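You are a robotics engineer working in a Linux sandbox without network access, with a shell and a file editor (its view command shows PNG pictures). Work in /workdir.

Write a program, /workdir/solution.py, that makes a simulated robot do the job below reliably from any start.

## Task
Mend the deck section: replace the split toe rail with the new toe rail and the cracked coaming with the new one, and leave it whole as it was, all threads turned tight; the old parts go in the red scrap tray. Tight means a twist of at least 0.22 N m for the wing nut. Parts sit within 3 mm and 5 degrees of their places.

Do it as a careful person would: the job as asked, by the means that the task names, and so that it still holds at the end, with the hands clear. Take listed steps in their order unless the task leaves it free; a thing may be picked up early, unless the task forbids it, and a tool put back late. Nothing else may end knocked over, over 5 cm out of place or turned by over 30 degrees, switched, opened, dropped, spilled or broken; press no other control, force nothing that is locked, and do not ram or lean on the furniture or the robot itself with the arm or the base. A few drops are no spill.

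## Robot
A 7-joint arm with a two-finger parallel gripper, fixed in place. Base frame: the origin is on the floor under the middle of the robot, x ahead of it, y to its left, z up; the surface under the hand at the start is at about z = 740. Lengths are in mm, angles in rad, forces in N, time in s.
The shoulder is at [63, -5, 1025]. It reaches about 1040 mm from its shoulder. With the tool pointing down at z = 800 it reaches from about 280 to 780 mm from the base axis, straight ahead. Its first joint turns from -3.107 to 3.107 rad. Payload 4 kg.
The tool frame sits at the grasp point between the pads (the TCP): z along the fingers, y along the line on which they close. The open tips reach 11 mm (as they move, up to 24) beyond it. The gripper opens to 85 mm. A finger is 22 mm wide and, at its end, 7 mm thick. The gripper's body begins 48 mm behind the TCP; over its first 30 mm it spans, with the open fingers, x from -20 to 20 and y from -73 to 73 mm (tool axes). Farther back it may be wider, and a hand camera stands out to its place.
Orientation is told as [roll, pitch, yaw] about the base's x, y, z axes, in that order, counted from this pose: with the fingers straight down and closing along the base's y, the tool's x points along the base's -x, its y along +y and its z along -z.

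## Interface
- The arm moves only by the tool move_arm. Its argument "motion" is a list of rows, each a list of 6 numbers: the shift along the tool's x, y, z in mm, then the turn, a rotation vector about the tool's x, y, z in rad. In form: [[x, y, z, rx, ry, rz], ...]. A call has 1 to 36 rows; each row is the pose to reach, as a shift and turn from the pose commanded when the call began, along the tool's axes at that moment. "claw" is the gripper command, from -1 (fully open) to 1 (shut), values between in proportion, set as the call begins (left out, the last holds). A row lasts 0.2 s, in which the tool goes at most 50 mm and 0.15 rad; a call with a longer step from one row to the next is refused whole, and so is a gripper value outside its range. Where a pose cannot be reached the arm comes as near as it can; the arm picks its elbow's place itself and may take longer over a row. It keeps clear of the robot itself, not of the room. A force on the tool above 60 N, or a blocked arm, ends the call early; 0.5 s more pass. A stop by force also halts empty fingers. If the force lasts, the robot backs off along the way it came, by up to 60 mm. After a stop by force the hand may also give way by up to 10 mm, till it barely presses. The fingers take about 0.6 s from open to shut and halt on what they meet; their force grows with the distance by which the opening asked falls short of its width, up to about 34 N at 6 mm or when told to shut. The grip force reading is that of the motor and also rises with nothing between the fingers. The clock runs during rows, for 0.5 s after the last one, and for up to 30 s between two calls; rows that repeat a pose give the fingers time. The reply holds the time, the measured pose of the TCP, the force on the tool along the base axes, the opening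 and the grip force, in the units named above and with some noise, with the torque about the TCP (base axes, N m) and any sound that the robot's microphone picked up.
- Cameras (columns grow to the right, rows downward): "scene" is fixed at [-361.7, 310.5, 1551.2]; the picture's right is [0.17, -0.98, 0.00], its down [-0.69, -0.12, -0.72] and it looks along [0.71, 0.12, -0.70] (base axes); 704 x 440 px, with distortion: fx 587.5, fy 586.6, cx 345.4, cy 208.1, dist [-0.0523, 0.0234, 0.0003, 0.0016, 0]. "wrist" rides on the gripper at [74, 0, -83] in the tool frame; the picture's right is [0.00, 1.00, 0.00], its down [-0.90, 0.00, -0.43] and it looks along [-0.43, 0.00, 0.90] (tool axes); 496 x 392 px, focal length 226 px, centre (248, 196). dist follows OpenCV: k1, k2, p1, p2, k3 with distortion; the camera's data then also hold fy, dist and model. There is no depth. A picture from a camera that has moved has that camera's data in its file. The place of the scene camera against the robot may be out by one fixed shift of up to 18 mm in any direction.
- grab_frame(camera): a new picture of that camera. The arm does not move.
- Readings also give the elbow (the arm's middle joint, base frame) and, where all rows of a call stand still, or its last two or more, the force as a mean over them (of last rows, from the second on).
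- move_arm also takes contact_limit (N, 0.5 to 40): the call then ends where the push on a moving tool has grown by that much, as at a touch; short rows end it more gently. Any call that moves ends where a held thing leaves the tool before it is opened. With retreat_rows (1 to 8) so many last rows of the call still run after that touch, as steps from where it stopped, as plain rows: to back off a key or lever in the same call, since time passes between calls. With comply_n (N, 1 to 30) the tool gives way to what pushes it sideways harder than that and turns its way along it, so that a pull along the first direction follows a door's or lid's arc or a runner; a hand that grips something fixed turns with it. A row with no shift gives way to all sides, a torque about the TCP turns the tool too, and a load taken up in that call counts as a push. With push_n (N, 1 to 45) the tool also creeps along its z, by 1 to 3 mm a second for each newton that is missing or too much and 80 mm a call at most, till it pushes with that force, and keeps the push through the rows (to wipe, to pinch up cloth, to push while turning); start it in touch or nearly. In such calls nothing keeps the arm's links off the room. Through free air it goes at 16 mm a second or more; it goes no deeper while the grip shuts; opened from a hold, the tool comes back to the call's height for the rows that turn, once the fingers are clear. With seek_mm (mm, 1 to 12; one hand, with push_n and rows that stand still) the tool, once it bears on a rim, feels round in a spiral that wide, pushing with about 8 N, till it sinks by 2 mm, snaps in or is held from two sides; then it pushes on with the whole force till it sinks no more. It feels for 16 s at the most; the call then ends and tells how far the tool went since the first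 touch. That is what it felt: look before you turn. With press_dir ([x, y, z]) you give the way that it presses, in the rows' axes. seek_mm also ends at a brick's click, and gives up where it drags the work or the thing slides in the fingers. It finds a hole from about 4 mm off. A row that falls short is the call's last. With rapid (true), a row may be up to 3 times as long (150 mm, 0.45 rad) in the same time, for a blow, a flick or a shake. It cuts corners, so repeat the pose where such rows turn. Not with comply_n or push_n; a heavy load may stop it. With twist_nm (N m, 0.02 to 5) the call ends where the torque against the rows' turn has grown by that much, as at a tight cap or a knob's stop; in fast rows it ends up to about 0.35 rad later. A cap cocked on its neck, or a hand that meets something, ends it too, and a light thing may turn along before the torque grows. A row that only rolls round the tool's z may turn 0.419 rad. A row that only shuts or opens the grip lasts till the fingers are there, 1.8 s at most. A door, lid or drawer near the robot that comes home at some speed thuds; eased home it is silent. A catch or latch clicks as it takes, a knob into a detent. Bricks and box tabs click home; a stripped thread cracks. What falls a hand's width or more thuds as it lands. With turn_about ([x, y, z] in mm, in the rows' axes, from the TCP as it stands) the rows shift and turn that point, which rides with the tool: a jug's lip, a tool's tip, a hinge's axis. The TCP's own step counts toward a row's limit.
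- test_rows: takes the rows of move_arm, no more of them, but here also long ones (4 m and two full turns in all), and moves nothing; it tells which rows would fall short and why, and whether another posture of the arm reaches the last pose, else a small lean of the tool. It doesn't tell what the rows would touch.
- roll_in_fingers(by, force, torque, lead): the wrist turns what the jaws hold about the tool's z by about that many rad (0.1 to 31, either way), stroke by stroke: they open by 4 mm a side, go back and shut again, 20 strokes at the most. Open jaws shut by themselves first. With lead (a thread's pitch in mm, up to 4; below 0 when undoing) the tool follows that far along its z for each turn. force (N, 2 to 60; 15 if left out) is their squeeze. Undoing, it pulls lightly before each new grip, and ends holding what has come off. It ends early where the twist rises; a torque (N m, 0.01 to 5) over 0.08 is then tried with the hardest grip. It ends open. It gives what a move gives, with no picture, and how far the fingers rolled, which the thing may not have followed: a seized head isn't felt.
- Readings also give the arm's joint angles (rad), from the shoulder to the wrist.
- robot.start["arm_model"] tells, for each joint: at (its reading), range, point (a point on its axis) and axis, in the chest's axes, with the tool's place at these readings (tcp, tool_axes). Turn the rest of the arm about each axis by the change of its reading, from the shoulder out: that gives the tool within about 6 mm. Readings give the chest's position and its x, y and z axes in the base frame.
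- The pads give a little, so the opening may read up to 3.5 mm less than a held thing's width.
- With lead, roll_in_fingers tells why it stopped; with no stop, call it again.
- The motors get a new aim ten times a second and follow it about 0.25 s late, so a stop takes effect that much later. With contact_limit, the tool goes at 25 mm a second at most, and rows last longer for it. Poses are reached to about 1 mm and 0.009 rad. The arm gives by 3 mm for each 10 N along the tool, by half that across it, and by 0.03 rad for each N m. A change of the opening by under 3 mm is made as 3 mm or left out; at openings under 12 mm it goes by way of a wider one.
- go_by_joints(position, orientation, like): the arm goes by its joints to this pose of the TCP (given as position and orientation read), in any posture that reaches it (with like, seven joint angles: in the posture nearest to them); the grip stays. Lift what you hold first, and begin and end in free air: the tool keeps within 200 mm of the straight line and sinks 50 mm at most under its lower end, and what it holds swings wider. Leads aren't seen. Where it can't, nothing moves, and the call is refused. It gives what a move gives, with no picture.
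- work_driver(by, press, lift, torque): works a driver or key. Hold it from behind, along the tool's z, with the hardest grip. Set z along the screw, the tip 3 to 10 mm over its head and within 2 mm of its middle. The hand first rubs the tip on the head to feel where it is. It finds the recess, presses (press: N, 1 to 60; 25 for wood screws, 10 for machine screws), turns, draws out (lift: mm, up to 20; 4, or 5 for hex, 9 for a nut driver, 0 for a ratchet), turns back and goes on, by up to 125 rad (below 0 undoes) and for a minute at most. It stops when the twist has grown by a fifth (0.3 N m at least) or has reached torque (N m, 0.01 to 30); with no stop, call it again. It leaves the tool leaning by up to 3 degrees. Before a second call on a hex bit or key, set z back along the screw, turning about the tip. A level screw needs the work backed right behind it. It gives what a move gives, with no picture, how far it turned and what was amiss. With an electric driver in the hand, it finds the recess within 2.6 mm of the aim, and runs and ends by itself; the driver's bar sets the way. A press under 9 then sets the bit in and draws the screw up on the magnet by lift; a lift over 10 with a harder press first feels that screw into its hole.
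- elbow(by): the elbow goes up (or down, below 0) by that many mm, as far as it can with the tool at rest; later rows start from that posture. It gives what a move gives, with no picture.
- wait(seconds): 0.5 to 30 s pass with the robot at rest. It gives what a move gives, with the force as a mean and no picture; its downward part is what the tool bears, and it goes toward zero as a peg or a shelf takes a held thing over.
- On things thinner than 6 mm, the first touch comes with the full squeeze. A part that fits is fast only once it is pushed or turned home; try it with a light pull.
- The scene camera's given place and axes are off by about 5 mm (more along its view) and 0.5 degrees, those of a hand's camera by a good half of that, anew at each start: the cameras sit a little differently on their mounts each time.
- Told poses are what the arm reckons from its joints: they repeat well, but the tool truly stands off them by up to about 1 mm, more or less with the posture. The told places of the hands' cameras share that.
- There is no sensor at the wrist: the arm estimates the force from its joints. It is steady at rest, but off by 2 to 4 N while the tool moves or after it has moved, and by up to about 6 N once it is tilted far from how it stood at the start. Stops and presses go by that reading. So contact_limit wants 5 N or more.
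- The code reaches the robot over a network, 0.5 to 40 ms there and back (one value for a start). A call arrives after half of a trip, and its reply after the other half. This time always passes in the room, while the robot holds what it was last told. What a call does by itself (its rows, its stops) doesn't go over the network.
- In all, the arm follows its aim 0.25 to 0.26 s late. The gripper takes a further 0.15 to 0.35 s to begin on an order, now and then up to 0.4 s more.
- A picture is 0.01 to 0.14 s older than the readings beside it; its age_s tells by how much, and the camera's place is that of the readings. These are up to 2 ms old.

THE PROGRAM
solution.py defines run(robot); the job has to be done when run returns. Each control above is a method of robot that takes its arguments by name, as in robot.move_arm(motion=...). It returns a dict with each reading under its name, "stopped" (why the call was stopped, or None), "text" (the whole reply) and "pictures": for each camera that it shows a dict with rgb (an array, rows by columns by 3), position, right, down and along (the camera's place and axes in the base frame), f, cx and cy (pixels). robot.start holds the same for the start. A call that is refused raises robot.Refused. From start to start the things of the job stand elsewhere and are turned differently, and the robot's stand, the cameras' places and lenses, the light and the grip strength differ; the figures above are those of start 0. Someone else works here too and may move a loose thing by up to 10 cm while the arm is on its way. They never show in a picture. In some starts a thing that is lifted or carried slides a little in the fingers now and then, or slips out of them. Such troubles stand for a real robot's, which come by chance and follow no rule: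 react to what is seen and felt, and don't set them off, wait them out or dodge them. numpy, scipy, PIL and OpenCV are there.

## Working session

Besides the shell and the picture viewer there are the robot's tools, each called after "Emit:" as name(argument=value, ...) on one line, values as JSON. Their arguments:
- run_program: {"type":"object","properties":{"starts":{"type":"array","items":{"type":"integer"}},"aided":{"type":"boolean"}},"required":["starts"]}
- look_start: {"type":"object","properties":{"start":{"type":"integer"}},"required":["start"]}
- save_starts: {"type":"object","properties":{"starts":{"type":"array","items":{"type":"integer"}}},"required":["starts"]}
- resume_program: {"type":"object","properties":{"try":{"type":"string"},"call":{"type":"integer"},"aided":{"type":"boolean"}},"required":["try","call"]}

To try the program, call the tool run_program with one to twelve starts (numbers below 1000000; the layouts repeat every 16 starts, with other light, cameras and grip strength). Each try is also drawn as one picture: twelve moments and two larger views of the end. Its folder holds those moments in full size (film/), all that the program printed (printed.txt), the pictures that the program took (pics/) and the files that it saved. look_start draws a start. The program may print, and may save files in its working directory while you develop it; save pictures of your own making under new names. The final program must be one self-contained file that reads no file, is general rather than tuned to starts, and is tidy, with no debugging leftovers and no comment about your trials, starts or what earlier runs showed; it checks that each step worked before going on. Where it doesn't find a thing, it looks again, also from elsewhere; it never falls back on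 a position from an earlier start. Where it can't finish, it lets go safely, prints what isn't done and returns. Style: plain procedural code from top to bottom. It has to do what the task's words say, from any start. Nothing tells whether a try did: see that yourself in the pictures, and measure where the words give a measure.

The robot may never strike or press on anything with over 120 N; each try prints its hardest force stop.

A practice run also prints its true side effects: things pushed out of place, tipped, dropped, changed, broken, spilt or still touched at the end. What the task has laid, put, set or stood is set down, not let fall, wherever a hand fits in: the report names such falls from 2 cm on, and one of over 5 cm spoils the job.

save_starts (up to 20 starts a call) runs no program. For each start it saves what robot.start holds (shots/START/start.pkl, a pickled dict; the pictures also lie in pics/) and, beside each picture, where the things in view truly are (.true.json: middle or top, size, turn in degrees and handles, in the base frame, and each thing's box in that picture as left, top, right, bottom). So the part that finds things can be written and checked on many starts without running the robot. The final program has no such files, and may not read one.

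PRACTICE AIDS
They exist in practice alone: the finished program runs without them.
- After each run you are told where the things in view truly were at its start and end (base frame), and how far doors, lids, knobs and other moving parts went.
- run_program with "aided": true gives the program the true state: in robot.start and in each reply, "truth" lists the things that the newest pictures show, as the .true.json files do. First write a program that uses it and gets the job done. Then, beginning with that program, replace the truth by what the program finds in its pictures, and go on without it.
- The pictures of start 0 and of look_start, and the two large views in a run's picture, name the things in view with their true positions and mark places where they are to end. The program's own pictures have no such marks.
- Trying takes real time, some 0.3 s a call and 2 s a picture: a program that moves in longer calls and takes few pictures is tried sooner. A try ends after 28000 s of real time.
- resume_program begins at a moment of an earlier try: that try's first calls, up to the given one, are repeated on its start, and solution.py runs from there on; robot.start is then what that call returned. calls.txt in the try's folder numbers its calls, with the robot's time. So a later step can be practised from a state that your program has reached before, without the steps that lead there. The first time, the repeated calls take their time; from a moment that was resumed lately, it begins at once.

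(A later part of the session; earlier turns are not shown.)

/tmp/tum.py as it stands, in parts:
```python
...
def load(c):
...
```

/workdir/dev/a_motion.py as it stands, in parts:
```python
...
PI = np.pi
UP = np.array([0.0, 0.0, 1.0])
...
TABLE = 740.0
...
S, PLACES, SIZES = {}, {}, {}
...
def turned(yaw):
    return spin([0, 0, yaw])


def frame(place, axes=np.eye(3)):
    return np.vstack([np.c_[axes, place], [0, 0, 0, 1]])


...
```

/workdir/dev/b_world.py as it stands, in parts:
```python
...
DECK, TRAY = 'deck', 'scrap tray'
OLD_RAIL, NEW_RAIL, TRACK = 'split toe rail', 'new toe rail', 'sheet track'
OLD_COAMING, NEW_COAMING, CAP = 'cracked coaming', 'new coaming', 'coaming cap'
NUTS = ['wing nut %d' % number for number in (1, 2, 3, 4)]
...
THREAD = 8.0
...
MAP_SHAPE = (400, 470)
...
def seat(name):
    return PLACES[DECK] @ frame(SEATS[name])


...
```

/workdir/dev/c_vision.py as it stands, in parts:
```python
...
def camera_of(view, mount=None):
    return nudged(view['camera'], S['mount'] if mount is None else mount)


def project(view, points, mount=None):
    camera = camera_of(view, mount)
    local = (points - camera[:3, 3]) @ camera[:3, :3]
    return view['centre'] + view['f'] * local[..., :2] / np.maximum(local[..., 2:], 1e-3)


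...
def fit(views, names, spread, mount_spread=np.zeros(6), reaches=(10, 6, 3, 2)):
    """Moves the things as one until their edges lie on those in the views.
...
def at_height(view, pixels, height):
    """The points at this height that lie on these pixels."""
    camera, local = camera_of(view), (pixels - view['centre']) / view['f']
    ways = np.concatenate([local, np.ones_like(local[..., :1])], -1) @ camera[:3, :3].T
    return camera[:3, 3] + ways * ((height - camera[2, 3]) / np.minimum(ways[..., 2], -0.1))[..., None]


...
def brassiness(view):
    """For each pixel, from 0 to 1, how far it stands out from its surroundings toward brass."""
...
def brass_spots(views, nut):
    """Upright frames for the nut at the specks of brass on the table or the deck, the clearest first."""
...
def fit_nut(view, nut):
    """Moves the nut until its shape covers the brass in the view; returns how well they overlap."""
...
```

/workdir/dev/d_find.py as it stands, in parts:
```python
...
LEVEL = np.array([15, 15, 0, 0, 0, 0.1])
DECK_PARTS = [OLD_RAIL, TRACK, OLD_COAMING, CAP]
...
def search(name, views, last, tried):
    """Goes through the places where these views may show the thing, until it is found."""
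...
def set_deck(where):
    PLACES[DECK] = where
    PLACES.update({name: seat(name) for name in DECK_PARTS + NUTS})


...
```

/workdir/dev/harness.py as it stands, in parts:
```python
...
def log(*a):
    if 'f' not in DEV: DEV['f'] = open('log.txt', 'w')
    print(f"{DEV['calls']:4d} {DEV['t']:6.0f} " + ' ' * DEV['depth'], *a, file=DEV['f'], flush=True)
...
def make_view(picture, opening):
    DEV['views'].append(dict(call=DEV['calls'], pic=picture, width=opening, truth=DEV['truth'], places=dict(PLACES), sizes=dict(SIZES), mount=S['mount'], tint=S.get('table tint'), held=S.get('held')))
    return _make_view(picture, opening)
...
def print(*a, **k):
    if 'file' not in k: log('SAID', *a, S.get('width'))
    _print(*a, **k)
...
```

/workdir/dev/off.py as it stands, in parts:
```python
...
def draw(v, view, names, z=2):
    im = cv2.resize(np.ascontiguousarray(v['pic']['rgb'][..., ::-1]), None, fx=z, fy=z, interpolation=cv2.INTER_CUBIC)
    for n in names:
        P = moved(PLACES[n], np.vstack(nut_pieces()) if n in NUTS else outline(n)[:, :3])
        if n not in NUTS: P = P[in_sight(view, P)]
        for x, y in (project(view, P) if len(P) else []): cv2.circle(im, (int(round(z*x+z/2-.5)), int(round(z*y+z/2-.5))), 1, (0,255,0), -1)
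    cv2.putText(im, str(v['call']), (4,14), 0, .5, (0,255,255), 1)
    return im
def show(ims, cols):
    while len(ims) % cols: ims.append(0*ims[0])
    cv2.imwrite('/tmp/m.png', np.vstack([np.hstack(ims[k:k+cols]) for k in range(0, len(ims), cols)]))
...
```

Emit:
run_program(starts=[61,64], aided=true)

```text
start 61: the program ran to its end; ended at 1519 s after 834 calls; force stops 0; side effects: none; picture: runs/048_start61/film.png
truly, at the start (base frame, mm): new toe rail middle [336.0, 603.0, 759.0], turned -136.0 degrees; sheet track middle [401.0, 330.0, 825.0], turned -45.0 degrees; new coaming middle [246.0, 697.0, 782.0], turned 61.0 degrees; coaming cap middle [479.0, 408.0, 872.0], turned -45.0 degrees; wing nut middle [330.0, 401.0, 840.0], turned -45.0 degrees; wing nut middle [472.0, 260.0, 840.0], turned -45.0 degrees; wing nut middle [408.0, 479.0, 888.0], turned -45.0 degrees; wing nut middle [549.0, 337.0, 888.0], turned -45.0 degrees; split toe rail middle [401.0, 330.0, 801.0], turned -45.0 degrees; cracked coaming middle [479.0, 408.0, 824.0], turned -45.0 degrees; red scrap tray top [689.0, 173.0, 744.0], turned -45.0 degrees
truly, at the end (base frame, mm): new toe rail middle [402.0, 330.0, 801.0], turned 135.0 degrees; sheet track middle [400.0, 331.0, 825.0], turned -45.0 degrees; new coaming middle [479.0, 407.0, 824.0], turned 135.0 degrees; coaming cap middle [478.0, 408.0, 872.0], turned -45.0 degrees; wing nut middle [330.0, 401.0, 840.0], turned 87.0 degrees; wing nut middle [472.0, 260.0, 840.0], turned 98.0 degrees; wing nut middle [408.0, 479.0, 888.0], turned 97.0 degrees; wing nut middle [549.0, 337.0, 888.0], turned 89.0 degrees; split toe rail middle [664.0, 198.0, 763.0], turned -135.0 degrees; cracked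 coaming middle [714.0, 148.0, 786.0], turned -135.0 degrees; red scrap tray top [689.0, 173.0, 744.0], turned -45.0 degrees
Trouble: the sheet track is not where it seemed to be.
The deck section is mended.

start 64: the program ran to its end; ended at 1469 s after 817 calls; force stops 0; side effects: none; picture: runs/048_start64/film.png
truly, at the start (base frame, mm): new toe rail middle [205.0, 627.0, 759.0], turned 49.0 degrees; sheet track middle [295.0, 366.0, 825.0], turned -45.0 degrees; new coaming middle [156.0, 725.0, 782.0], turned 32.0 degrees; coaming cap middle [373.0, 443.0, 872.0], turned -45.0 degrees; wing nut middle [224.0, 436.0, 840.0], turned -45.0 degrees; wing nut middle [366.0, 295.0, 840.0], turned -45.0 degrees; wing nut middle [302.0, 514.0, 888.0], turned -45.0 degrees; wing nut middle [443.0, 373.0, 888.0], turned -45.0 degrees; split toe rail middle [295.0, 366.0, 801.0], turned -45.0 degrees; cracked coaming middle [373.0, 443.0, 824.0], turned -45.0 degrees; red scrap tray top [583.0, 209.0, 744.0], turned -45.0 degrees
truly, at the end (base frame, mm): new toe rail middle [295.0, 366.0, 801.0], turned 135.0 degrees; sheet track middle [295.0, 366.0, 825.0], turned -45.0 degrees; new coaming middle [372.0, 444.0, 824.0], turned -45.0 degrees; coaming cap middle [373.0, 443.0, 872.0], turned -45.0 degrees; wing nut middle [224.0, 436.0, 840.0], turned 88.0 degrees; wing nut middle [366.0, 295.0, 840.0], turned 93.0 degrees; wing nut middle [302.0, 514.0, 888.0], turned 89.0 degrees; wing nut middle [443.0, 373.0, 888.0], turned 92.0 degrees; split toe rail middle [558.0, 233.0, 763.0], turned -135.0 degrees; cracked coaming middle [608.0, 183.0, 786.0], turned -135.0 degrees; red scrap tray top [583.0, 209.0, 744.0], turned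 -45.0 degrees; red scrap tray middle [583.0, 209.0, 757.0], turned -45.0 degrees
The deck section is mended.
```

```bash
cd /workdir && awk '/STEP 15/,0' runs/048_start61/log.txt | cut -c1-200 | head -70; grep -a -B12 -A6 "not where it seemed" runs/048_start6[14]/log.txt | cut -c1-220
```

```text
 750   1356  === STEP 15 fit_nut_on wing nut 4
 754   1363  fit_nut wing nut 4 q 0.78 at [-249.   -80.2  -10.5] yaw -23 up 1.00 err [-0.1 -0.6 -0.5] -0.0 tilt 0 
 754   1363  plan_grasp wing nut 4 shift [ 0.  0. 16.] lean 0.00 open 41.0 twist 0.7 1.4 endlean 0.00 
 754   1363  > pick_up wing nut 4
 758   1369   fit_nut wing nut 4 q 0.83 at [-248.4  -81.   -10.5] yaw -24 up 1.00 err [ 0.8 -1.1 -0.5] -0.5 tilt 0 
 762   1374  > start_thread wing nut 4
 766   1383   lower wing nut 4 short 4.7 w 15.7 touch at [-101.2   53.1  135.2] yaw 0 up 1.00 err [-1.1 -0.1  0.2] -0.8 tilt 0 
 817   1499  ! move_arm stopped in row 11: the torque grew by the amount asked; the commanded  [408.2, 478.8, 905.0] w 14.5 []
 818   1500  ! move_arm stopped in row 3: the torque grew by the amount asked; the commanded p [408.2, 478.8, 905.1] w 14.8 []
 820   1502  tighten wing nut 4 at [-100.    53.   127.5] yaw -63 up 1.00 err [0.2 0.  0.5] -24.8 tilt 0 
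 820   1502  === STEP 16 scrap split toe rail
 824   1510  fit scrap tray q 1.00 at [315.8  35.3  -3.5] yaw 180 up 1.00 err [-0.8  0.   0.5] -0.0 tilt 0 
 827   1512  fit split toe rail q 0.95 at [279.9  35.    2. ] yaw -90 up 1.00 err [0.4 0.3 0. ] 0.0 tilt 0 
 827   1512  === STEP 17 scrap cracked coaming
 830   1514  fit scrap tray q 1.00 at [315.3  35.3  -3.5] yaw 180 up 1.00 err [-0.4  0.   0.5] 0.0 tilt 0 
 833   1516  fit cracked coaming q 0.99 at [350.6  34.6  25. ] yaw -90 up 1.00 err [0.7 0.3 0. ] -0.2 tilt 0 
 834   1519  SAID The deck section is mended. 49.9
runs/048_start61/log.txt- 241    420  > onto_studs new toe rail
runs/048_start61/log.txt- 244    426   in hand new toe rail True n 1 q 1.00 at [ -0.7 -56.7 126.9] yaw 0 up 1.00 err [-0.1 -0.3 -0.1] -0.6 tilt 0
runs/048_start61/log.txt- 247    430   lower new toe rail short -0.4 w 31.9  at [ -0.2 -57.2  90.6] yaw -0 up 1.00 err [-0.4  0.  -0.4] -0.0 tilt 0 
runs/048_start61/log.txt- 248    433   lower new toe rail short 7.7 w 31.9 touch at [  0.6 -56.7  40.1] yaw -0 up 1.00 err [-0.3 -0.2  0.1] -0.0 tilt 0 
runs/048_start61/log.txt- 253    438  fit new toe rail q 1.00 at [  0.6 -56.8  40. ] yaw 0 up 1.00 err [-0.3 -0.3  0. ] 0.1 tilt 0 
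runs/048_start61/log.txt- 253    438  === STEP 5 fit_bar sheet track
runs/048_start61/log.txt- 256    442  fit sheet track q 1.00 at [  -1.1 -145.9  -16. ] yaw -0 up 1.00 err [-0.5 -0.4  0. ] -0.0 tilt 0 
runs/048_start61/log.txt- 256    442  plan_grasp sheet track shift [10.   0.  20.5] lean 0.00 open 40.0 twist -1.5 -1.5 endlean 0.00 
runs/048_start61/log.txt- 256    442  > pick_up sheet track
runs/048_start61/log.txt- 260    448   fit sheet track q 1.00 at [  -0.3 -146.5  -16. ] yaw -0 up 1.00 err [ 0.3 -0.9  0. ] -0.1 tilt 0 
runs/048_start61/log.txt- 260    448   fit sheet track q 0.00 at [  27.1 -176.4  -16. ] yaw 86 up 1.00 err [-29.1 -29.6   0. ] 86.5 tilt 0 
runs/048_start61/log.txt- 260    448   fit sheet track q 0.00 at [ 34.8 -76.3 -16. ] yaw 15 up 1.00 err [52.1 57.8  0. ] 15.0 tilt 0 
runs/048_start61/log.txt: 260    448  SAID Trouble: the sheet track is not where it seemed to be. 40.3
runs/048_start61/log.txt- 260    448  > back_off None
runs/048_start61/log.txt- 265    456  fit sheet track q 1.00 at [  -1.1 -145.8  -16. ] yaw -0 up 1.00 err [-0.5 -0.2  0. ] -0.1 tilt 0 
runs/048_start61/log.txt- 265    456  fit sheet track q 0.00 at [ 71.6 -73.5 -16. ] yaw 2 up 1.00 err [75.2 68.9  0. ] 2.5 tilt 0 
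runs/048_start61/log.txt- 265    456  fit sheet track q 0.00 at [-69.9 -73.4 -16. ] yaw -3 up 1.00 err [-72.4  69.    0. ] -2.5 tilt 0 
runs/048_start61/log.txt- 268    462  fit sheet track q 1.00 at [  -0.9 -146.1  -16. ] yaw -0 up 1.00 err [-0.3 -0.5  0. ] -0.1 tilt 0 
runs/048_start61/log.txt- 268    462  plan_grasp sheet track shift [10.   0.  20.5] lean 0.00 open 40.0 twist -1.5 -1.5 endlean 0.00 
```

```bash
cd /workdir && tail -105 runs/047_start61/calls.txt | tr '\n' ';'; echo; ls runs/047_start61/pics | grep png | tail -22 | tr '\n' ' '; cat dev/off.py; cat dev/mont.py
```

```text
748 1300.7 s move_arm;749 1302.5 s move_arm;750 1303.2 s move_arm;751 1303.2 s grab_frame;752 1306.1 s move_arm;753 1306.8 s move_arm;754 1306.9 s grab_frame;755 1308.3 s move_arm;756 1312.3 s move_arm;757 1313.0 s move_arm;758 1313.1 s grab_frame;759 1314.1 s move_arm;760 1315.8 s move_arm;761 1317.2 s move_arm;762 1318.1 s move_arm;763 1322.8 s move_arm;764 1323.6 s move_arm;765 1324.3 s move_arm;766 1327.0 s move_arm;767 1330.2 s move_arm;768 1330.9 s move_arm;769 1331.6 s move_arm;770 1333.4 s move_arm;771 1336.1 s move_arm;772 1337.7 s move_arm;773 1340.6 s move_arm;774 1341.9 s move_arm;775 1344.8 s move_arm;776 1346.1 s move_arm;777 1349.2 s move_arm;778 1350.3 s move_arm;779 1353.2 s move_arm;780 1354.5 s move_arm;781 1358.0 s move_arm;782 1359.1 s move_arm;783 1362.0 s move_arm;784 1363.3 s move_arm;785 1367.5 s move_arm;786 1368.8 s move_arm;787 1371.8 s move_arm;788 1373.1 s move_arm;789 1376.2 s move_arm;790 1377.3 s move_arm;791 1380.3 s move_arm;792 1381.9 s move_arm;793 1386.8 s move_arm;794 1388.0 s move_arm;795 1390.8 s move_arm;796 1392.1 s move_arm;797 1395.0 s move_arm;798 1396.2 s move_arm;799 1398.9 s move_arm;800 1400.2 s move_arm;801 1404.3 s move_arm;802 1405.4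 s move_arm;803 1408.5 s move_arm;804 1410.2 s move_arm;805 1413.3 s move_arm;806 1414.7 s move_arm;807 1417.6 s move_arm;808 1418.9 s move_arm;809 1425.8 s move_arm;810 1426.9 s move_arm;811 1430.4 s move_arm;812 1431.8 s move_arm;813 1438.7 s move_arm;814 1439.8 s move_arm;815 1443.3 s move_arm;816 1444.6 s move_arm;817 1449.2 s move_arm;818 1450.2 s move_arm;819 1451.3 s move_arm;820 1452.0 s move_arm;821 1454.5 s elbow;822 1456.9 s move_arm;823 1457.7 s move_arm;824 1457.7 s grab_frame;825 1461.1 s move_arm;826 1462.1 s move_arm;827 1463.8 s move_arm;828 1464.5 s move_arm;829 1464.5 s grab_frame;830 1467.9 s move_arm;831 1468.9 s move_arm;832 1470.5 s move_arm;833 1471.2 s move_arm;834 1471.3 s grab_frame;835 1474.6 s move_arm;836 1475.5 s move_arm;837 1477.1 s move_arm;838 1477.8 s move_arm;839 1477.8 s grab_frame;840 1481.1 s move_arm;841 1482.3 s move_arm;842 1484.0 s move_arm;843 1484.7 s move_arm;844 1484.7 s grab_frame;845 1487.6 s move_arm;846 1488.5 s move_arm;847 1490.0 s move_arm;848 1490.8 s move_arm;849 1490.8 s grab_frame;850 1493.7 s move_arm;851 1494.7 s move_arm;852 1497.7 s move_arm;
745_wrist.png 748_wrist.png 752_wrist.png 759_wrist.png 762_wrist.png 766_wrist.png 772_wrist.png 775_wrist.png 786_wrist.png 789_wrist.png 793_wrist.png 799_wrist.png 803_wrist.png 812_wrist.png 815_wrist.png 819_wrist.png 887_wrist.png 892_wrist.png 897_wrist.png 902_wrist.png 908_wrist.png 913_wrist.png import pickle, time, sys, glob
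for f in sorted(glob.glob('/workdir/dev/[a-h]_*.py')): exec(open(f).read())
SIZES.update({name: np.array(shape, float) for name, shape in SHAPES.items()})
np.set_printoptions(precision=2, suppress=True, linewidth=200)
def views(run): return {v['call']: v for v in pickle.load(open((glob.glob(f'/workdir/runs/{run}/views.pkl') or glob.glob(f'/workdir/runs/{run}*/views.pkl'))[0], 'rb'))}
def restore(v):
    PLACES.clear(); PLACES.update(v['places']); S['mount'] = v['mount']; S['held'] = v['held']; SIZES.update(v.get('sizes', {})); S.setdefault('clutter', np.full(MAP_SHAPE, TABLE)); S.setdefault('table', np.ones(MAP_SHAPE, np.uint8))
    if v['tint'] is not None: S['table tint'] = v['tint']
    return make_view(v['pic'], v['width'])
def draw(v, view, names, z=2):
    im = cv2.resize(np.ascontiguousarray(v['pic']['rgb'][..., ::-1]), None, fx=z, fy=z, interpolation=cv2.INTER_CUBIC)
    for n in names:
        P = moved(PLACES[n], np.vstack(nut_pieces()) if n in NUTS else outline(n)[:, :3])
        if n not in NUTS: P = P[in_sight(view, P)]
        for x, y in (project(view, P) if len(P) else []): cv2.circle(im, (int(round(z*x+z/2-.5)), int(round(z*y+z/2-.5))), 1, (0,255,0), -1)
    cv2.putText(im, str(v['call']), (4,14), 0, .5, (0,255,255), 1)
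    return im
def show(ims, cols):
    while len(ims) % cols: ims.append(0*ims[0])
    cv2.imwrite('/tmp/m.png', np.vstack([np.hstack(ims[k:k+cols]) for k in range(0, len(ims), cols)]))
def true_frame(v, name):
    key = 'wing nut' if name in NUTS else 'red scrap tray' if name == TRAY else name
    t = min([t for t in v['truth'] if t['name'] == key and 'centre' in t], key=lambda t: np.linalg.norm(PLACES[name][:3,3] - t['centre']))
    return frame(t['centre'], turned(np.radians(t['yaw'])))
def state(run, step):
    c, s, p = pickle.load(open(glob.glob(f'/workdir/runs/{run}*/step{step:02d}.pkl')[0], 'rb')); S.update(s); SIZES.update(s.get('sizes', {})); PLACES.clear(); PLACES.update(p)
def own(F): return np.linalg.inv(PLACES[DECK]) @ F
import sys,cv2,numpy as np
out=sys.argv[1]; cols=int(sys.argv[2]); sc=float(sys.argv[3]); fs=sys.argv[4:]
ims=[]
for f in fs:
    i=cv2.imread(f); i=cv2.resize(i,None,fx=sc,fy=sc,interpolation=cv2.INTER_CUBIC if sc>1 else cv2.INTER_AREA)
    cv2.putText(i,f.split('/')[-1][:-4],(4,14),0,0.5,(0,255,255),1); ims.append(i)
h=max(i.shape[0] for i in ims); w=max(i.shape[1] for i in ims)
ims=[cv2.copyMakeBorder(i,0,h-i.shape[0],0,w-i.shape[1],0) for i in ims]
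while len(ims)%cols: ims.append(np.zeros_like(ims[0]))
cv2.imwrite(out,np.vstack([np.hstack(ims[k:k+cols]) for k in range(0,len(ims),cols)]))
```

```bash
cd /workdir && cat runs/047_start61/printed.txt | head -20; P=runs/047_start61/pics; python dev/mont.py /tmp/m.png 4 0.8 $P/{775,786,789,793,799,803,812,815,819,887,892,897}_wrist.png; sed -n 690,750p runs/047_start61/calls.txt | tr '\n' ';'
```

```text
Trouble: the sheet track is not where it seemed to be.
Trouble: the wing nut 4 slipped out of the fingers.
Trouble: the fingers cannot get at the wing nut 4.
Trouble: the fingers cannot get at the wing nut 4.
Trouble: the fingers cannot get at the wing nut 4.
Trouble: the fingers cannot get at the wing nut 4.
Trouble: the fingers cannot get at the wing nut 4.
Trouble: the fingers cannot get at the wing nut 4.
Not done: screw the wing nut 4 on tight.
Not done: see that the split toe rail is in the tray.
Not done: see that the cracked coaming is in the tray.
690 1223.3 s move_arm;691 1224.0 s move_arm;692 1224.1 s grab_frame;693 1224.8 s move_arm;694 1229.1 s move_arm;695 1230.4 s move_arm;696 1231.2 s move_arm;697 1233.0 s move_arm;698 1233.7 s move_arm;699 1233.7 s grab_frame;700 1238.2 s move_arm;701 1238.9 s move_arm;702 1238.9 s grab_frame;703 1240.3 s move_arm;704 1242.2 s move_arm;705 1242.9 s move_arm;706 1243.0 s grab_frame;707 1243.7 s move_arm;708 1245.8 s move_arm;709 1247.7 s move_arm;710 1248.6 s move_arm;711 1249.3 s move_arm;712 1249.3 s grab_frame;713 1254.5 s move_arm;714 1255.3 s move_arm;715 1255.3 s grab_frame;716 1256.0 s move_arm;717 1256.8 s move_arm;718 1259.5 s move_arm;719 1264.4 s move_arm;720 1266.0 s move_arm;721 1267.0 s move_arm;722 1268.9 s elbow;723 1272.3 s move_arm;724 1273.0 s move_arm;725 1273.0 s grab_frame;726 1274.9 s move_arm;727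 1275.6 s move_arm;728 1275.7 s grab_frame;729 1277.5 s move_arm;730 1281.5 s move_arm;731 1282.2 s move_arm;732 1282.2 s grab_frame;733 1283.1 s move_arm;734 1284.7 s move_arm;735 1285.8 s move_arm;736 1286.7 s move_arm;737 1287.4 s move_arm;738 1287.5 s grab_frame;739 1288.9 s elbow;740 1292.0 s move_arm;741 1292.8 s move_arm;742 1292.8 s grab_frame;743 1293.5 s move_arm;744 1294.3 s move_arm;745 1297.0 s move_arm;746 1298.8 s move_arm;747 1300.0 s move_arm;748 1300.7 s move_arm;749 1302.5 s move_arm;750 1303.2 s move_arm;
```

View /tmp/m.png

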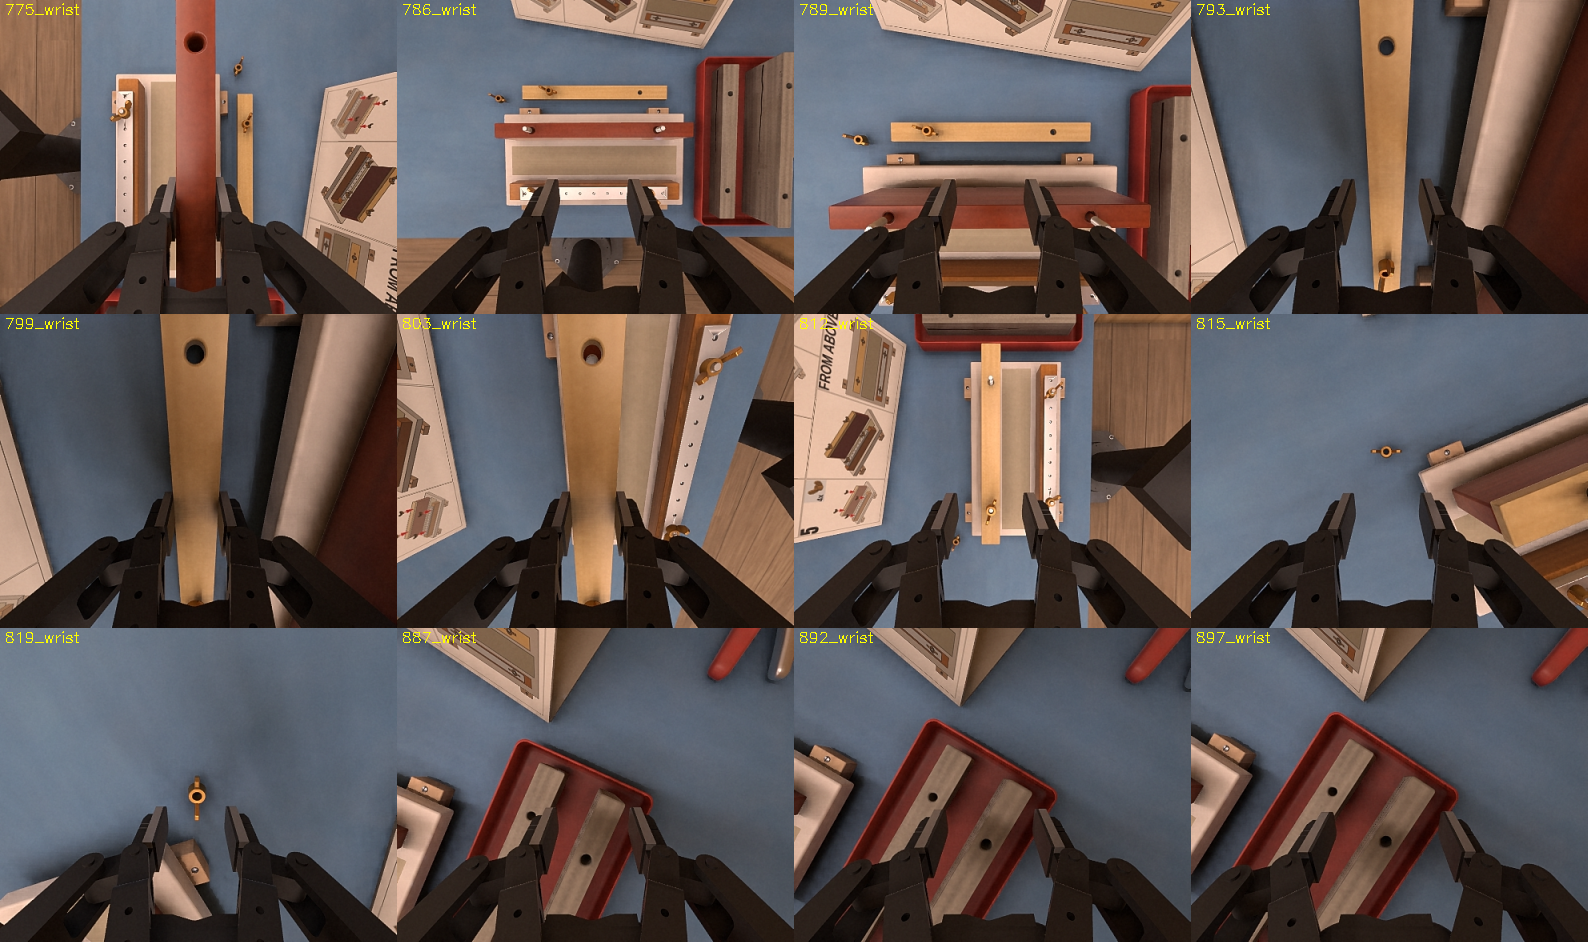

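```bash
cd /workdir && ls runs/047_start61/pics | grep png | tr '\n' ' ' | sed 's/_wrist.png//g'; echo; grep -n grab runs/047_start61/calls.txt | cut -d' ' -f1,2 | cut -d: -f2 | tr '\n' ';'
```

```text
000_scene.png 000 005 009 012 016 019 023 027 030 034 037 127 206 211 215 222 225 232 236 239 242 246 253 256 260 268 271 275 281 285 294 297 302 307 311 317 321 330 334 338 409 413 554 624 627 630 633 637 640 643 646 649 654 657 660 663 666 669 673 676 679 683 686 690 693 696 699 703 707 712 718 721 728 731 735 739 745 748 752 759 762 766 772 775 786 789 793 799 803 812 815 819 887 892 897 902 908 913 
4 8.2;7 11.6;10 14.9;13 20.8;16 24.9;19 27.3;22 31.8;25 36.6;28 40.6;31 43.1;102 182.8;172 313.5;176 318.5;180 328.0;186 333.2;189 336.9;196 347.8;199 353.1;202 356.5;205 359.9;209 369.0;215 377.7;218 383.1;222 385.9;229 395.6;232 399.8;236 403.4;242 409.3;245 414.6;254 426.6;257 431.1;261 437.3;266 444.7;270 451.1;276 456.6;279 460.1;288 470.5;292 475.2;296 483.0;362 625.6;366 631.8;500 911.8;567 1037.6;570 1044.3;573 1049.0;576 1053.7;580 1058.5;583 1064.5;586 1067.6;589 1070.3;592 1076.9;596 1084.4;599 1087.7;602 1091.2;605 1095.5;608 1101.1;611 1109.6;615 1115.6;618 1120.4;621 1126.3;625 1131.3;628 1134.7;631 1138.9;634 1145.8;637 1150.2;640 1155.9;644 1162.6;648 1168.1;653 1175.5;659 1181.0;662 1185.5;669 1193.9;672 1197.4;675 1201.8;679 1208.9;685 1216.0;688 1221.2;692 1224.1;699 1233.7;702 1238.9;706 1243.0;712 1249.3;715 1255.3;725 1273.0;728 1275.7;732 1282.2;738 1287.5;742 1292.8;751 1303.2;754 1306.9;758 1313.1;824 1457.7;829 1464.5;834 1471.3;839 1477.8;844 1484.7;849 1490.8;
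```

```bash
cd /workdir && P=runs/047_start61/pics; python dev/mont.py /tmp/m.png 6 0.62 $P/{624,627,630,633,637,640,643,646,649,654,657,660,663,666,669,673,676,679,683,686,690,693,696,699,703,707,712,718,721,728}_wrist.png
```

```text
(no output)
```

View /tmp/m.png

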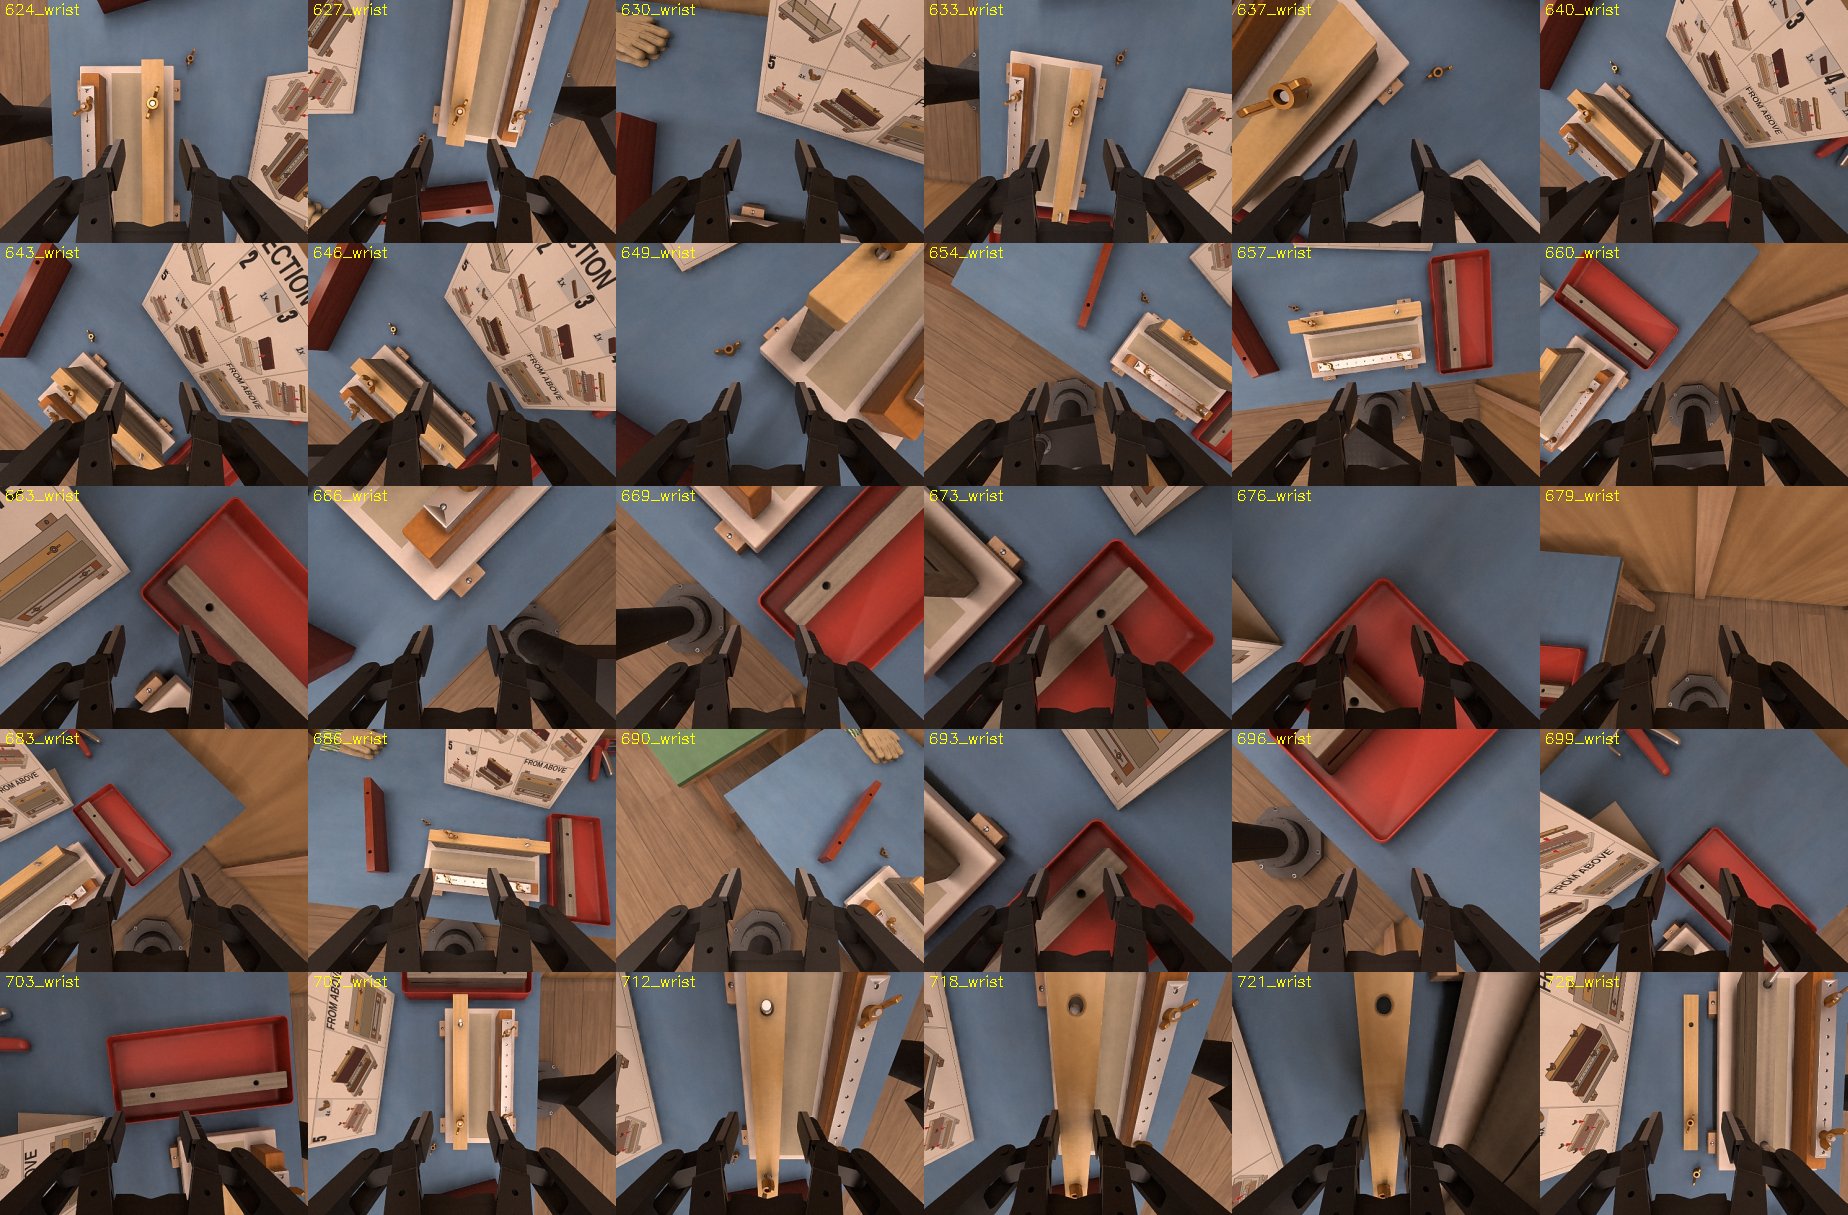

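```bash
cd /workdir && cat runs/047_start61/pics/624_wrist.json | head -40; cat > /tmp/o61.py <<'E'
exec(open('/workdir/dev/off.py').read())
import json
from PIL import Image
def pic(run, n):
    d = json.load(open(f'/workdir/runs/{run}/pics/{n:03d}_wrist.json'))
    d['rgb'] = np.array(Image.open(f'/workdir/runs/{run}/pics/{n:03d}_wrist.png').convert('RGB'))
    return d
E
python - <<'E'
exec(open('/tmp/o61.py').read())
print(pic('047_start61',624).keys())
E
```

```text
{"position": [418.7, 467.7, 1068.6], "right": [0.7079, 0.7063, -0.0032], "down": [0.7056, -0.707, 0.0462], "along": [0.0304, -0.035, -0.9989], "f": 225.8, "cx": 248.0, "cy": 196.0, "age_s": 0.021}dict_keys(['position', 'right', 'down', 'along', 'f', 'cx', 'cy', 'age_s', 'rgb'])
```

```bash
cd /workdir && cat >> /tmp/o61.py <<'E'
R='047_start61'
S.update(mount=np.zeros(6), clutter=np.full(MAP_SHAPE, TABLE), table=np.ones(MAP_SHAPE, np.uint8), held=None, rested={}, fallen=set())
D = frame([401.2,330.2,761], turned(-PI/4)) @ frame([0,57,0])
set_deck(D)
close=[make_view(pic(R,n),85) for n in (16,19,23,27)]
print(fit(close,[DECK]+DECK_PARTS,LEVEL,np.r_[3,3,7,[0.006]*3],(10,8,6,4,3,2,2)), S['mount'])
set_deck(PLACES[DECK])
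PLACES[TRAY]=frame([689,173,757.5],turned(-PI/4)); PLACES[NEW_RAIL]=seat(NEW_RAIL); PLACES[OLD_RAIL]=frame([664,199,763],turned(-3*PI/4))
PLACES[NEW_COAMING]=frame([246,697,782],turned(np.radians(61)))
E
python - <<'E'
exec(open('/tmp/o61.py').read())
ims=[]
nut=NUTS[3]; PLACES.pop(NUTS[2])
for n in (624,627,633,637,657):
    v=dict(pic=pic(R,n),call=n); view=make_view(v['pic'],50)
    PLACES[nut]=seat(nut)@frame(THREAD*UP)
    q=fit_nut(view,nut); print(n,q,own(PLACES[nut])[:3,3],PLACES[nut][2,2])
    im=draw(v,view,[nut],3); c=(project(view,seat(nut)[:3,3])*3).astype(int)
    b=cv2.resize(np.uint8(255*brassiness(view)),None,fx=3,fy=3)[...,None].repeat(3,2)
    for i in (im,b):
        i=cv2.copyMakeBorder(i,200,200,200,200,0); ims.append(i[c[1]:c[1]+400,c[0]:c[0]+400])
show(ims,4)
E
```

```text
0.9853157121879589 [ 1.02 -1.32  1.35  0.    0.    0.  ]
624 0.5250239 [-99.89  52.96 135.5 ] 1.0
627 0.63047683 [-99.51  53.23 135.5 ] 1.0
633 0.67032623 [-99.99  53.   135.5 ] 0.9999999999999999
637 0.68504715 [-100.72   53.26  135.5 ] 0.9999999999999999
657 0.49204814 [-98.21  52.55 135.5 ] 0.9999999999999999
```

View /tmp/m.png

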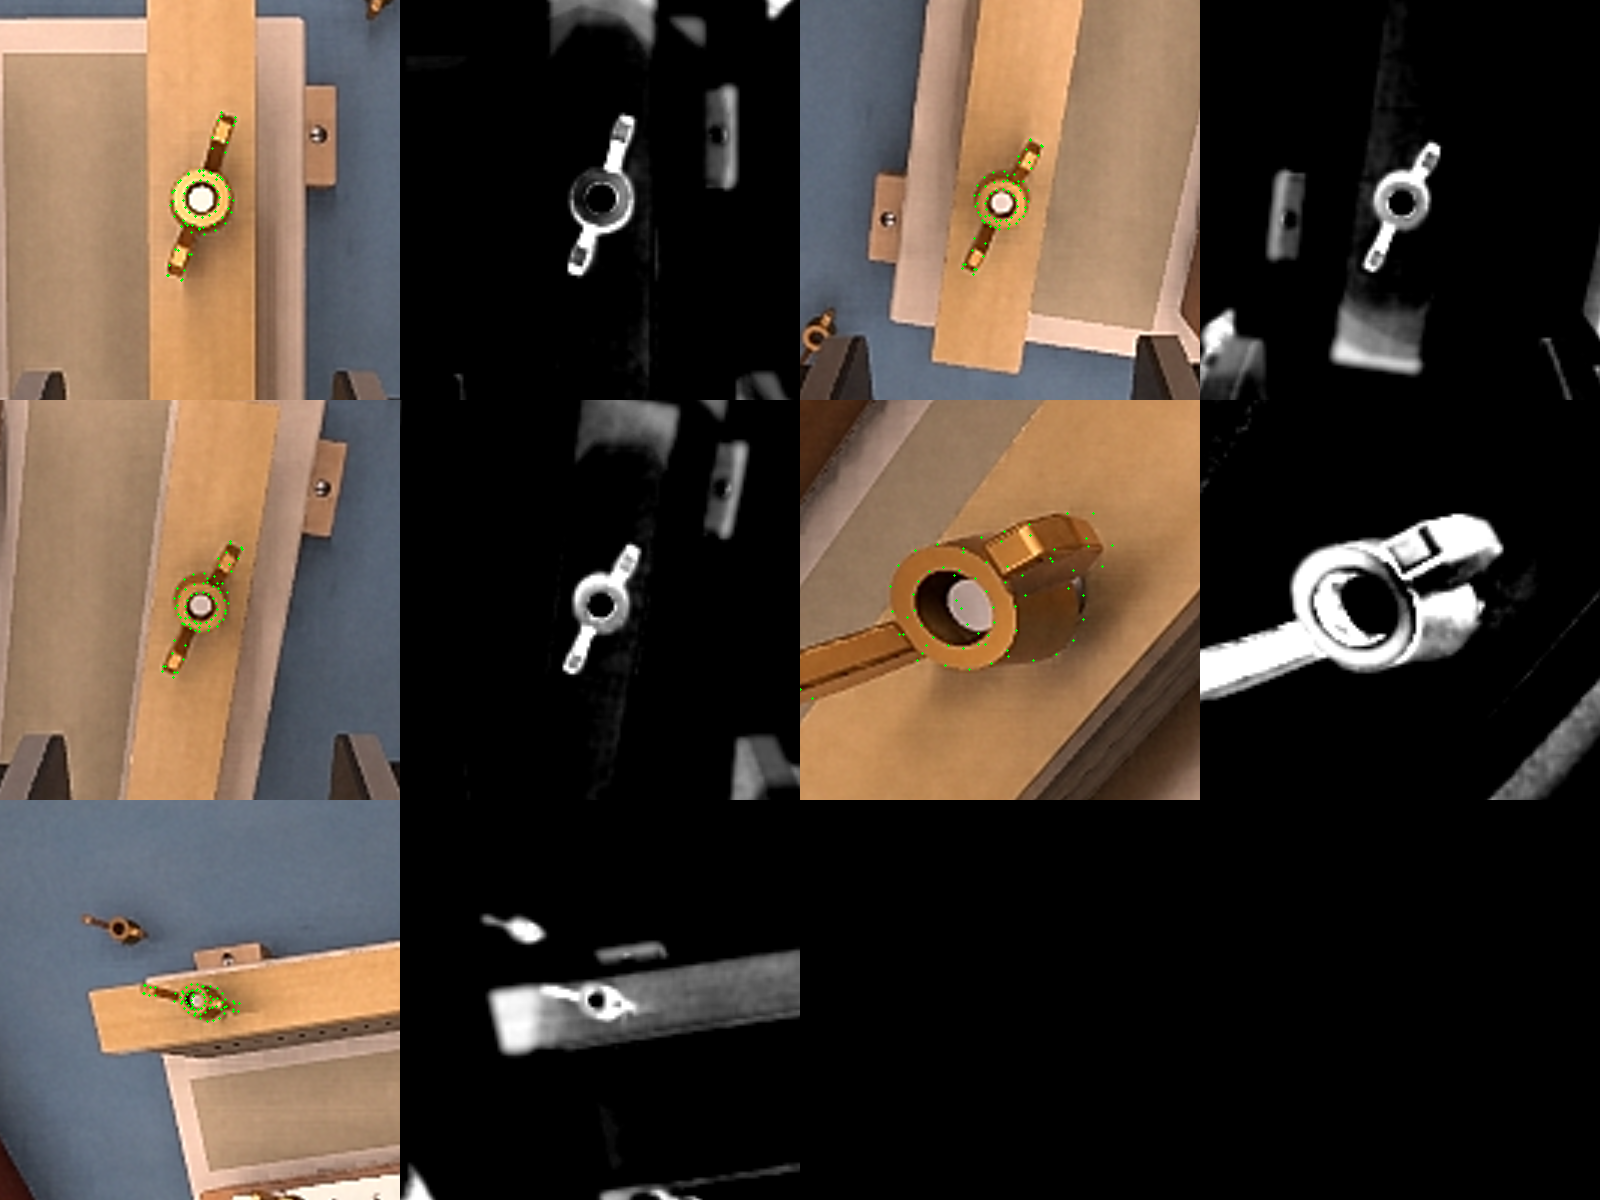

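```bash
cd /workdir && ls runs | sed 's/_start.*//' | sort | uniq -c | tr '\n' ' '; du -sh runs; python - <<'E'
import glob,re,numpy as np
T=[];F=[]
for f in sorted(glob.glob('runs/0[2-4]*/log.txt')):
    for l in open(f,errors='ignore'):
        m=re.search(r'(\d+) +\d+ +fit_nut (wing nut \d) q ([\d.]+) at \[(.*?)\] yaw (\S+) up (\S+) err \[(.*?)\]',l)
        if m:
            e=np.linalg.norm(np.array(m[7].split(),float)); at=np.array(m[4].split(),float)
            (T if e<8 else F).append((float(m[3]),f.split('/')[1],int(m[1]),at,float(m[6]),e))
print(len(T),len(F))
print('true',np.histogram([t[0] for t in T],np.arange(0,1.01,.05))[0])
print('false',np.histogram([t[0] for t in F],np.arange(0,1.01,.05))[0])
for t in sorted(T,key=lambda t:t[0])[:25]: print('T',t)
for t in sorted(F,key=lambda t:-t[0])[:25]: print('F',t)
E
```

```text
      1 002       1 003       1 004       1 005       1 006       1 007       2 008      12 009       8 010       1 011       1 012       1 013       1 014       1 015       2 016       2 017       1 018       6 019       1 020      10 021       4 022       3 023       2 024       3 025       7 026       6 027       1 028       1 029       6 030       6 031       4 032       1 033       1 034      12 035       6 036       6 037       1 038       1 039       1 040       4 041       1 042       1 043       1 044       1 045       1 046      12 047       2 048 13G	runs
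823 617
true [  0   0   1   0   0   0   0   0   0   1   4  20  12  38 103 266 351  26
   1   0]
false [ 90  17  45  33 120 200  55  14   9  12  19   2   1   0   0   0   0   0
   0   0]
T (0.12, '024_start9', 467, array([-238.1,  -31.1,   24. ]), -0.14, np.float64(7.6164296097318465))
T (0.47, '029_start22', 229, array([ 36.3, 150.6, -14. ]), 0.25, np.float64(7.782030583337487))
T (0.53, '021_start13', 169, array([-249.5, -109.7,  -10.5]), 1.0, np.float64(0.8602325267042626))
T (0.54, '021_start10', 346, array([-101. ,  -54.7,   79.5]), 1.0, np.float64(7.692203845452875))
T (0.54, '023_start5', 137, array([ 2.1, 80.3, 31.5]), 1.0, np.float64(1.91049731745428))
T (0.54, '028_start22', 209, array([ 53.1, 139.6, -14. ]), 0.49, np.float64(5.539855593785816))
T (0.55, '023_start5', 158, array([ 2.9, 80.1, 31.5]), 1.0, np.float64(2.6870057685088806))
T (0.56, '023_start5', 142, array([ 2.4, 79.8, 31.5]), 1.0, np.float64(2.3366642891095846))
T (0.56, '023_start5', 153, array([ 2.2, 80. , 31.5]), 1.0, np.float64(2.085665361461421))
T (0.57, '021_start10', 176, array([-101.6,  -55. ,   79.5]), 1.0, np.float64(7.791020472312982))
T (0.57, '023_start5', 126, array([ 2.1, 80.2, 31.5]), 1.0, np.float64(1.9849433241279208))
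T (0.57, '023_start5', 169, array([ 2.8, 80.5, 31.5]), 1.0, np.float64(2.6645825188948455))
T (0.57, '024_start0', 765, array([-178. ,  163.2,  -14. ]), -0.5, np.float64(4.405678154382137))
T (0.57, '025_start16', 115, array([193.2,  30.9, -14. ]), -0.14, np.float64(5.629387178015028))
T (0.58, '023_start5', 134, array([ 1.1, 80.3, 31.5]), 1.0, np.float64(1.0677078252031311))
T (0.58, '025_start16', 166, array([190.7,  25. , -10.5]), 1.0, np.float64(7.162401831787992))
T (0.59, '023_start5', 145, array([ 1.1, 80.4, 31.5]), 1.0, np.float64(1.0488088481701516))
T (0.59, '025_start16', 129, array([190.9,  25. , -10.5]), 1.0, np.float64(6.915200647848188))
T (0.6, '023_start5', 150, array([ 0.9, 80.5, 31.5]), 1.0, np.float64(0.8774964387392122))
T (0.6, '023_start5', 161, array([ 0.8, 80.5, 31.5]), 1.0, np.float64(0.754983443527075))
T (0.6, '023_start5', 166, array([ 1. , 80.2, 31.5]), 1.0, np.float64(0.9899494936611666))
T (0.6, '025_start16', 138, array([190.5,  24.7, -10.5]), 1.0, np.float64(7.284915922644543))
T (0.6, '025_start16', 147, array([191.1,  25.2, -10.5]), 1.0, np.float64(6.80808343074613))
T (0.6, '025_start16', 156, array([190.9,  24.9, -10.5]), 1.0, np.float64(6.953416426476988))
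T (0.6, '025_start28', 119, array([-56.6, -24.5,  31.5]), 1.0, np.float64(2.819574435974337))
F (0.62, '024_start9', 698, array([ 39.9, 331.1, -14. ]), -0.94, np.float64(317.62753344129345))
F (0.55, '024_start9', 1252, array([ 37.9, 336.2, -10.5]), 0.63, np.float64(320.9403994513623))
F (0.55, '029_start22', 544, array([ 30.2, 193.7, -14. ]), -0.68, np.float64(11.955751753863074))
F (0.54, '024_start9', 978, array([ 38.2, 336.7, -10.5]), 0.62, np.float64(321.38206234947216))
F (0.53, '024_start9', 612, array([ 37.6, 336.5, -10.5]), 0.69, np.float64(321.25810495612404))
F (0.53, '024_start9', 612, array([ 37.6, 336.5, -10.5]), 0.67, np.float64(321.25930336723326))
F (0.53, '030_start47', 276, array([15.7, 14.6, 31.5]), -0.2, np.float64(10.664426848171448))
F (0.52, '024_start9', 356, array([ 37.7, 336.5, -10.5]), 0.69, np.float64(321.28370640292354))
F (0.52, '024_start9', 356, array([ 37.6, 336.5, -10.5]), 0.69, np.float64(321.2799558017898))
F (0.52, '024_start9', 542, array([417.4, 409.9, -14. ]), -0.14, np.float64(498.4440389853208))
F (0.52, '024_start9', 1044, array([417.5, 409.7, -14. ]), -0.14, np.float64(498.4563671977719))
F (0.52, '024_start9', 1267, array([417.1, 409.4, -14. ]), -0.14, np.float64(497.8669802266465))
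F (0.52, '024_start9', 1267, array([417.3, 409.9, -14. ]), -0.14, np.float64(498.3490543785551))
F (0.52, '024_start9', 1313, array([418. , 409.9, -14. ]), -0.14, np.float64(498.788833074679))
F (0.52, '024_start9', 1589, array([417.8, 410.2, -14. ]), -0.14, np.float64(498.85056880793474))
F (0.52, '030_start47', 276, array([14.6, 14.6, 31.5]), -0.21, np.float64(10.319399207318224))
F (0.52, '030_start47', 285, array([14.8, 14.7, 31.5]), -0.21, np.float64(10.245486811274514))
F (0.51, '024_start9', 715, array([ 37.2, 336.4, -10.5]), 0.74, np.float64(321.29786802903004))
F (0.51, '024_start9', 715, array([ 37.5, 336.5, -10.5]), 0.69, np.float64(321.2301511377785))
F (0.51, '024_start9', 773, array([417.5, 410.9, -14. ]), -0.14, np.float64(499.22902559847216))
F (0.51, '024_start9', 1530, array([ 38. , 336.5, -10.5]), 0.66, np.float64(321.20692707349883))
F (0.51, '030_start47', 285, array([14.9, 14.9, 31.5]), -0.22, np.float64(10.097029266076236))
F (0.49, '024_start9', 284, array([418. , 430. , -10.5]), 1.0, np.float64(512.4171152488956))
F (0.49, '024_start9', 1589, array([418.4, 431.4, -10.5]), 1.0, np.float64(513.7215685563533))
F (0.49, '029_start22', 282, array([ 25.2, 173.2, -10.5]), 0.81, np.float64(22.57033451236379))
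```

```bash
cd /workdir && python - <<'E'
exec(open('/tmp/o61.py').read())
ims=[]
nut=NUTS[3]; PLACES.pop(NUTS[2])
for n in (699,703,887):
    v=dict(pic=pic(R,n),call=n); view=make_view(v['pic'],50)
    PLACES.pop(nut,None)
    cam=camera_of(view)
    c=at_height(view,np.array([248.,196-25]),TABLE+14); print(n, cam[:3,3], c)
    best=None
    for p in brass_spots([view],nut)[:6]:
        PLACES[nut]=p; q=fit_nut(view,nut); print('  ',q,PLACES[nut][:3,3],PLACES[nut][2,2])
        if best is None or q>best[0]: best=(q,PLACES[nut])
    PLACES[nut]=best[1]
    ims+= [draw(v,view,[nut],1), np.uint8(255*brassiness(view))[...,None].repeat(3,2)]
show(ims,2)
E
```

```text
0.9853157121879589 [ 1.02 -1.32  1.35  0.    0.    0.  ]
699 [ 831.17  290.27 1102.3 ] [854.82 286.37 754.  ]
   0.5451076 [1030.92  367.47  747.  ] -0.13875453495237755
   0.6237288 [863.62 233.71 751.  ] -0.13875453495237755
   0.4829499 [720.78 326.25 754.5 ] 1.0
   0.3219222 [1039.05 -105.22  750.5 ] 0.9999999999999999
   0.43122983 [620.08 337.37 750.5 ] 1.0
   0.4677013 [646.12 252.02 754.5 ] 1.0
703 [ 743.08  256.97 1050.69] [753.19 240.48 754.  ]
   0.66731095 [506.88  98.59 751.  ] -0.13875453495237755
   0.587732 [868.37 237.97 751.  ] -0.13875453495237755
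   0.70216876 [1023.58  362.79  747.  ] -0.13875453495237755
   0.42612854 [620.19 -12.06 754.5 ] -0.976749109062417
   0.5589296 [789.67 321.36 754.5 ] 1.0
   0.39661834 [544.96  57.53 754.5 ] -0.8598604509824339
887 [817.8  285.22 985.38] [823.73 298.8  754.  ]
   0.7266001 [1014.67  357.01  750.5 ] 0.6923481195819134
   0.5378209 [743.28 349.61 751.  ] -0.13875453495237755
   0.4545649 [861.75 240.11 785.5 ] 1.0
   0.25334764 [775.46 435.92 750.5 ] 0.9999999999999999
   0.39766234 [1102.4   331.49  750.5 ] 1.0
   0.27916622 [789.57 320.31 785.5 ] 1.0
```

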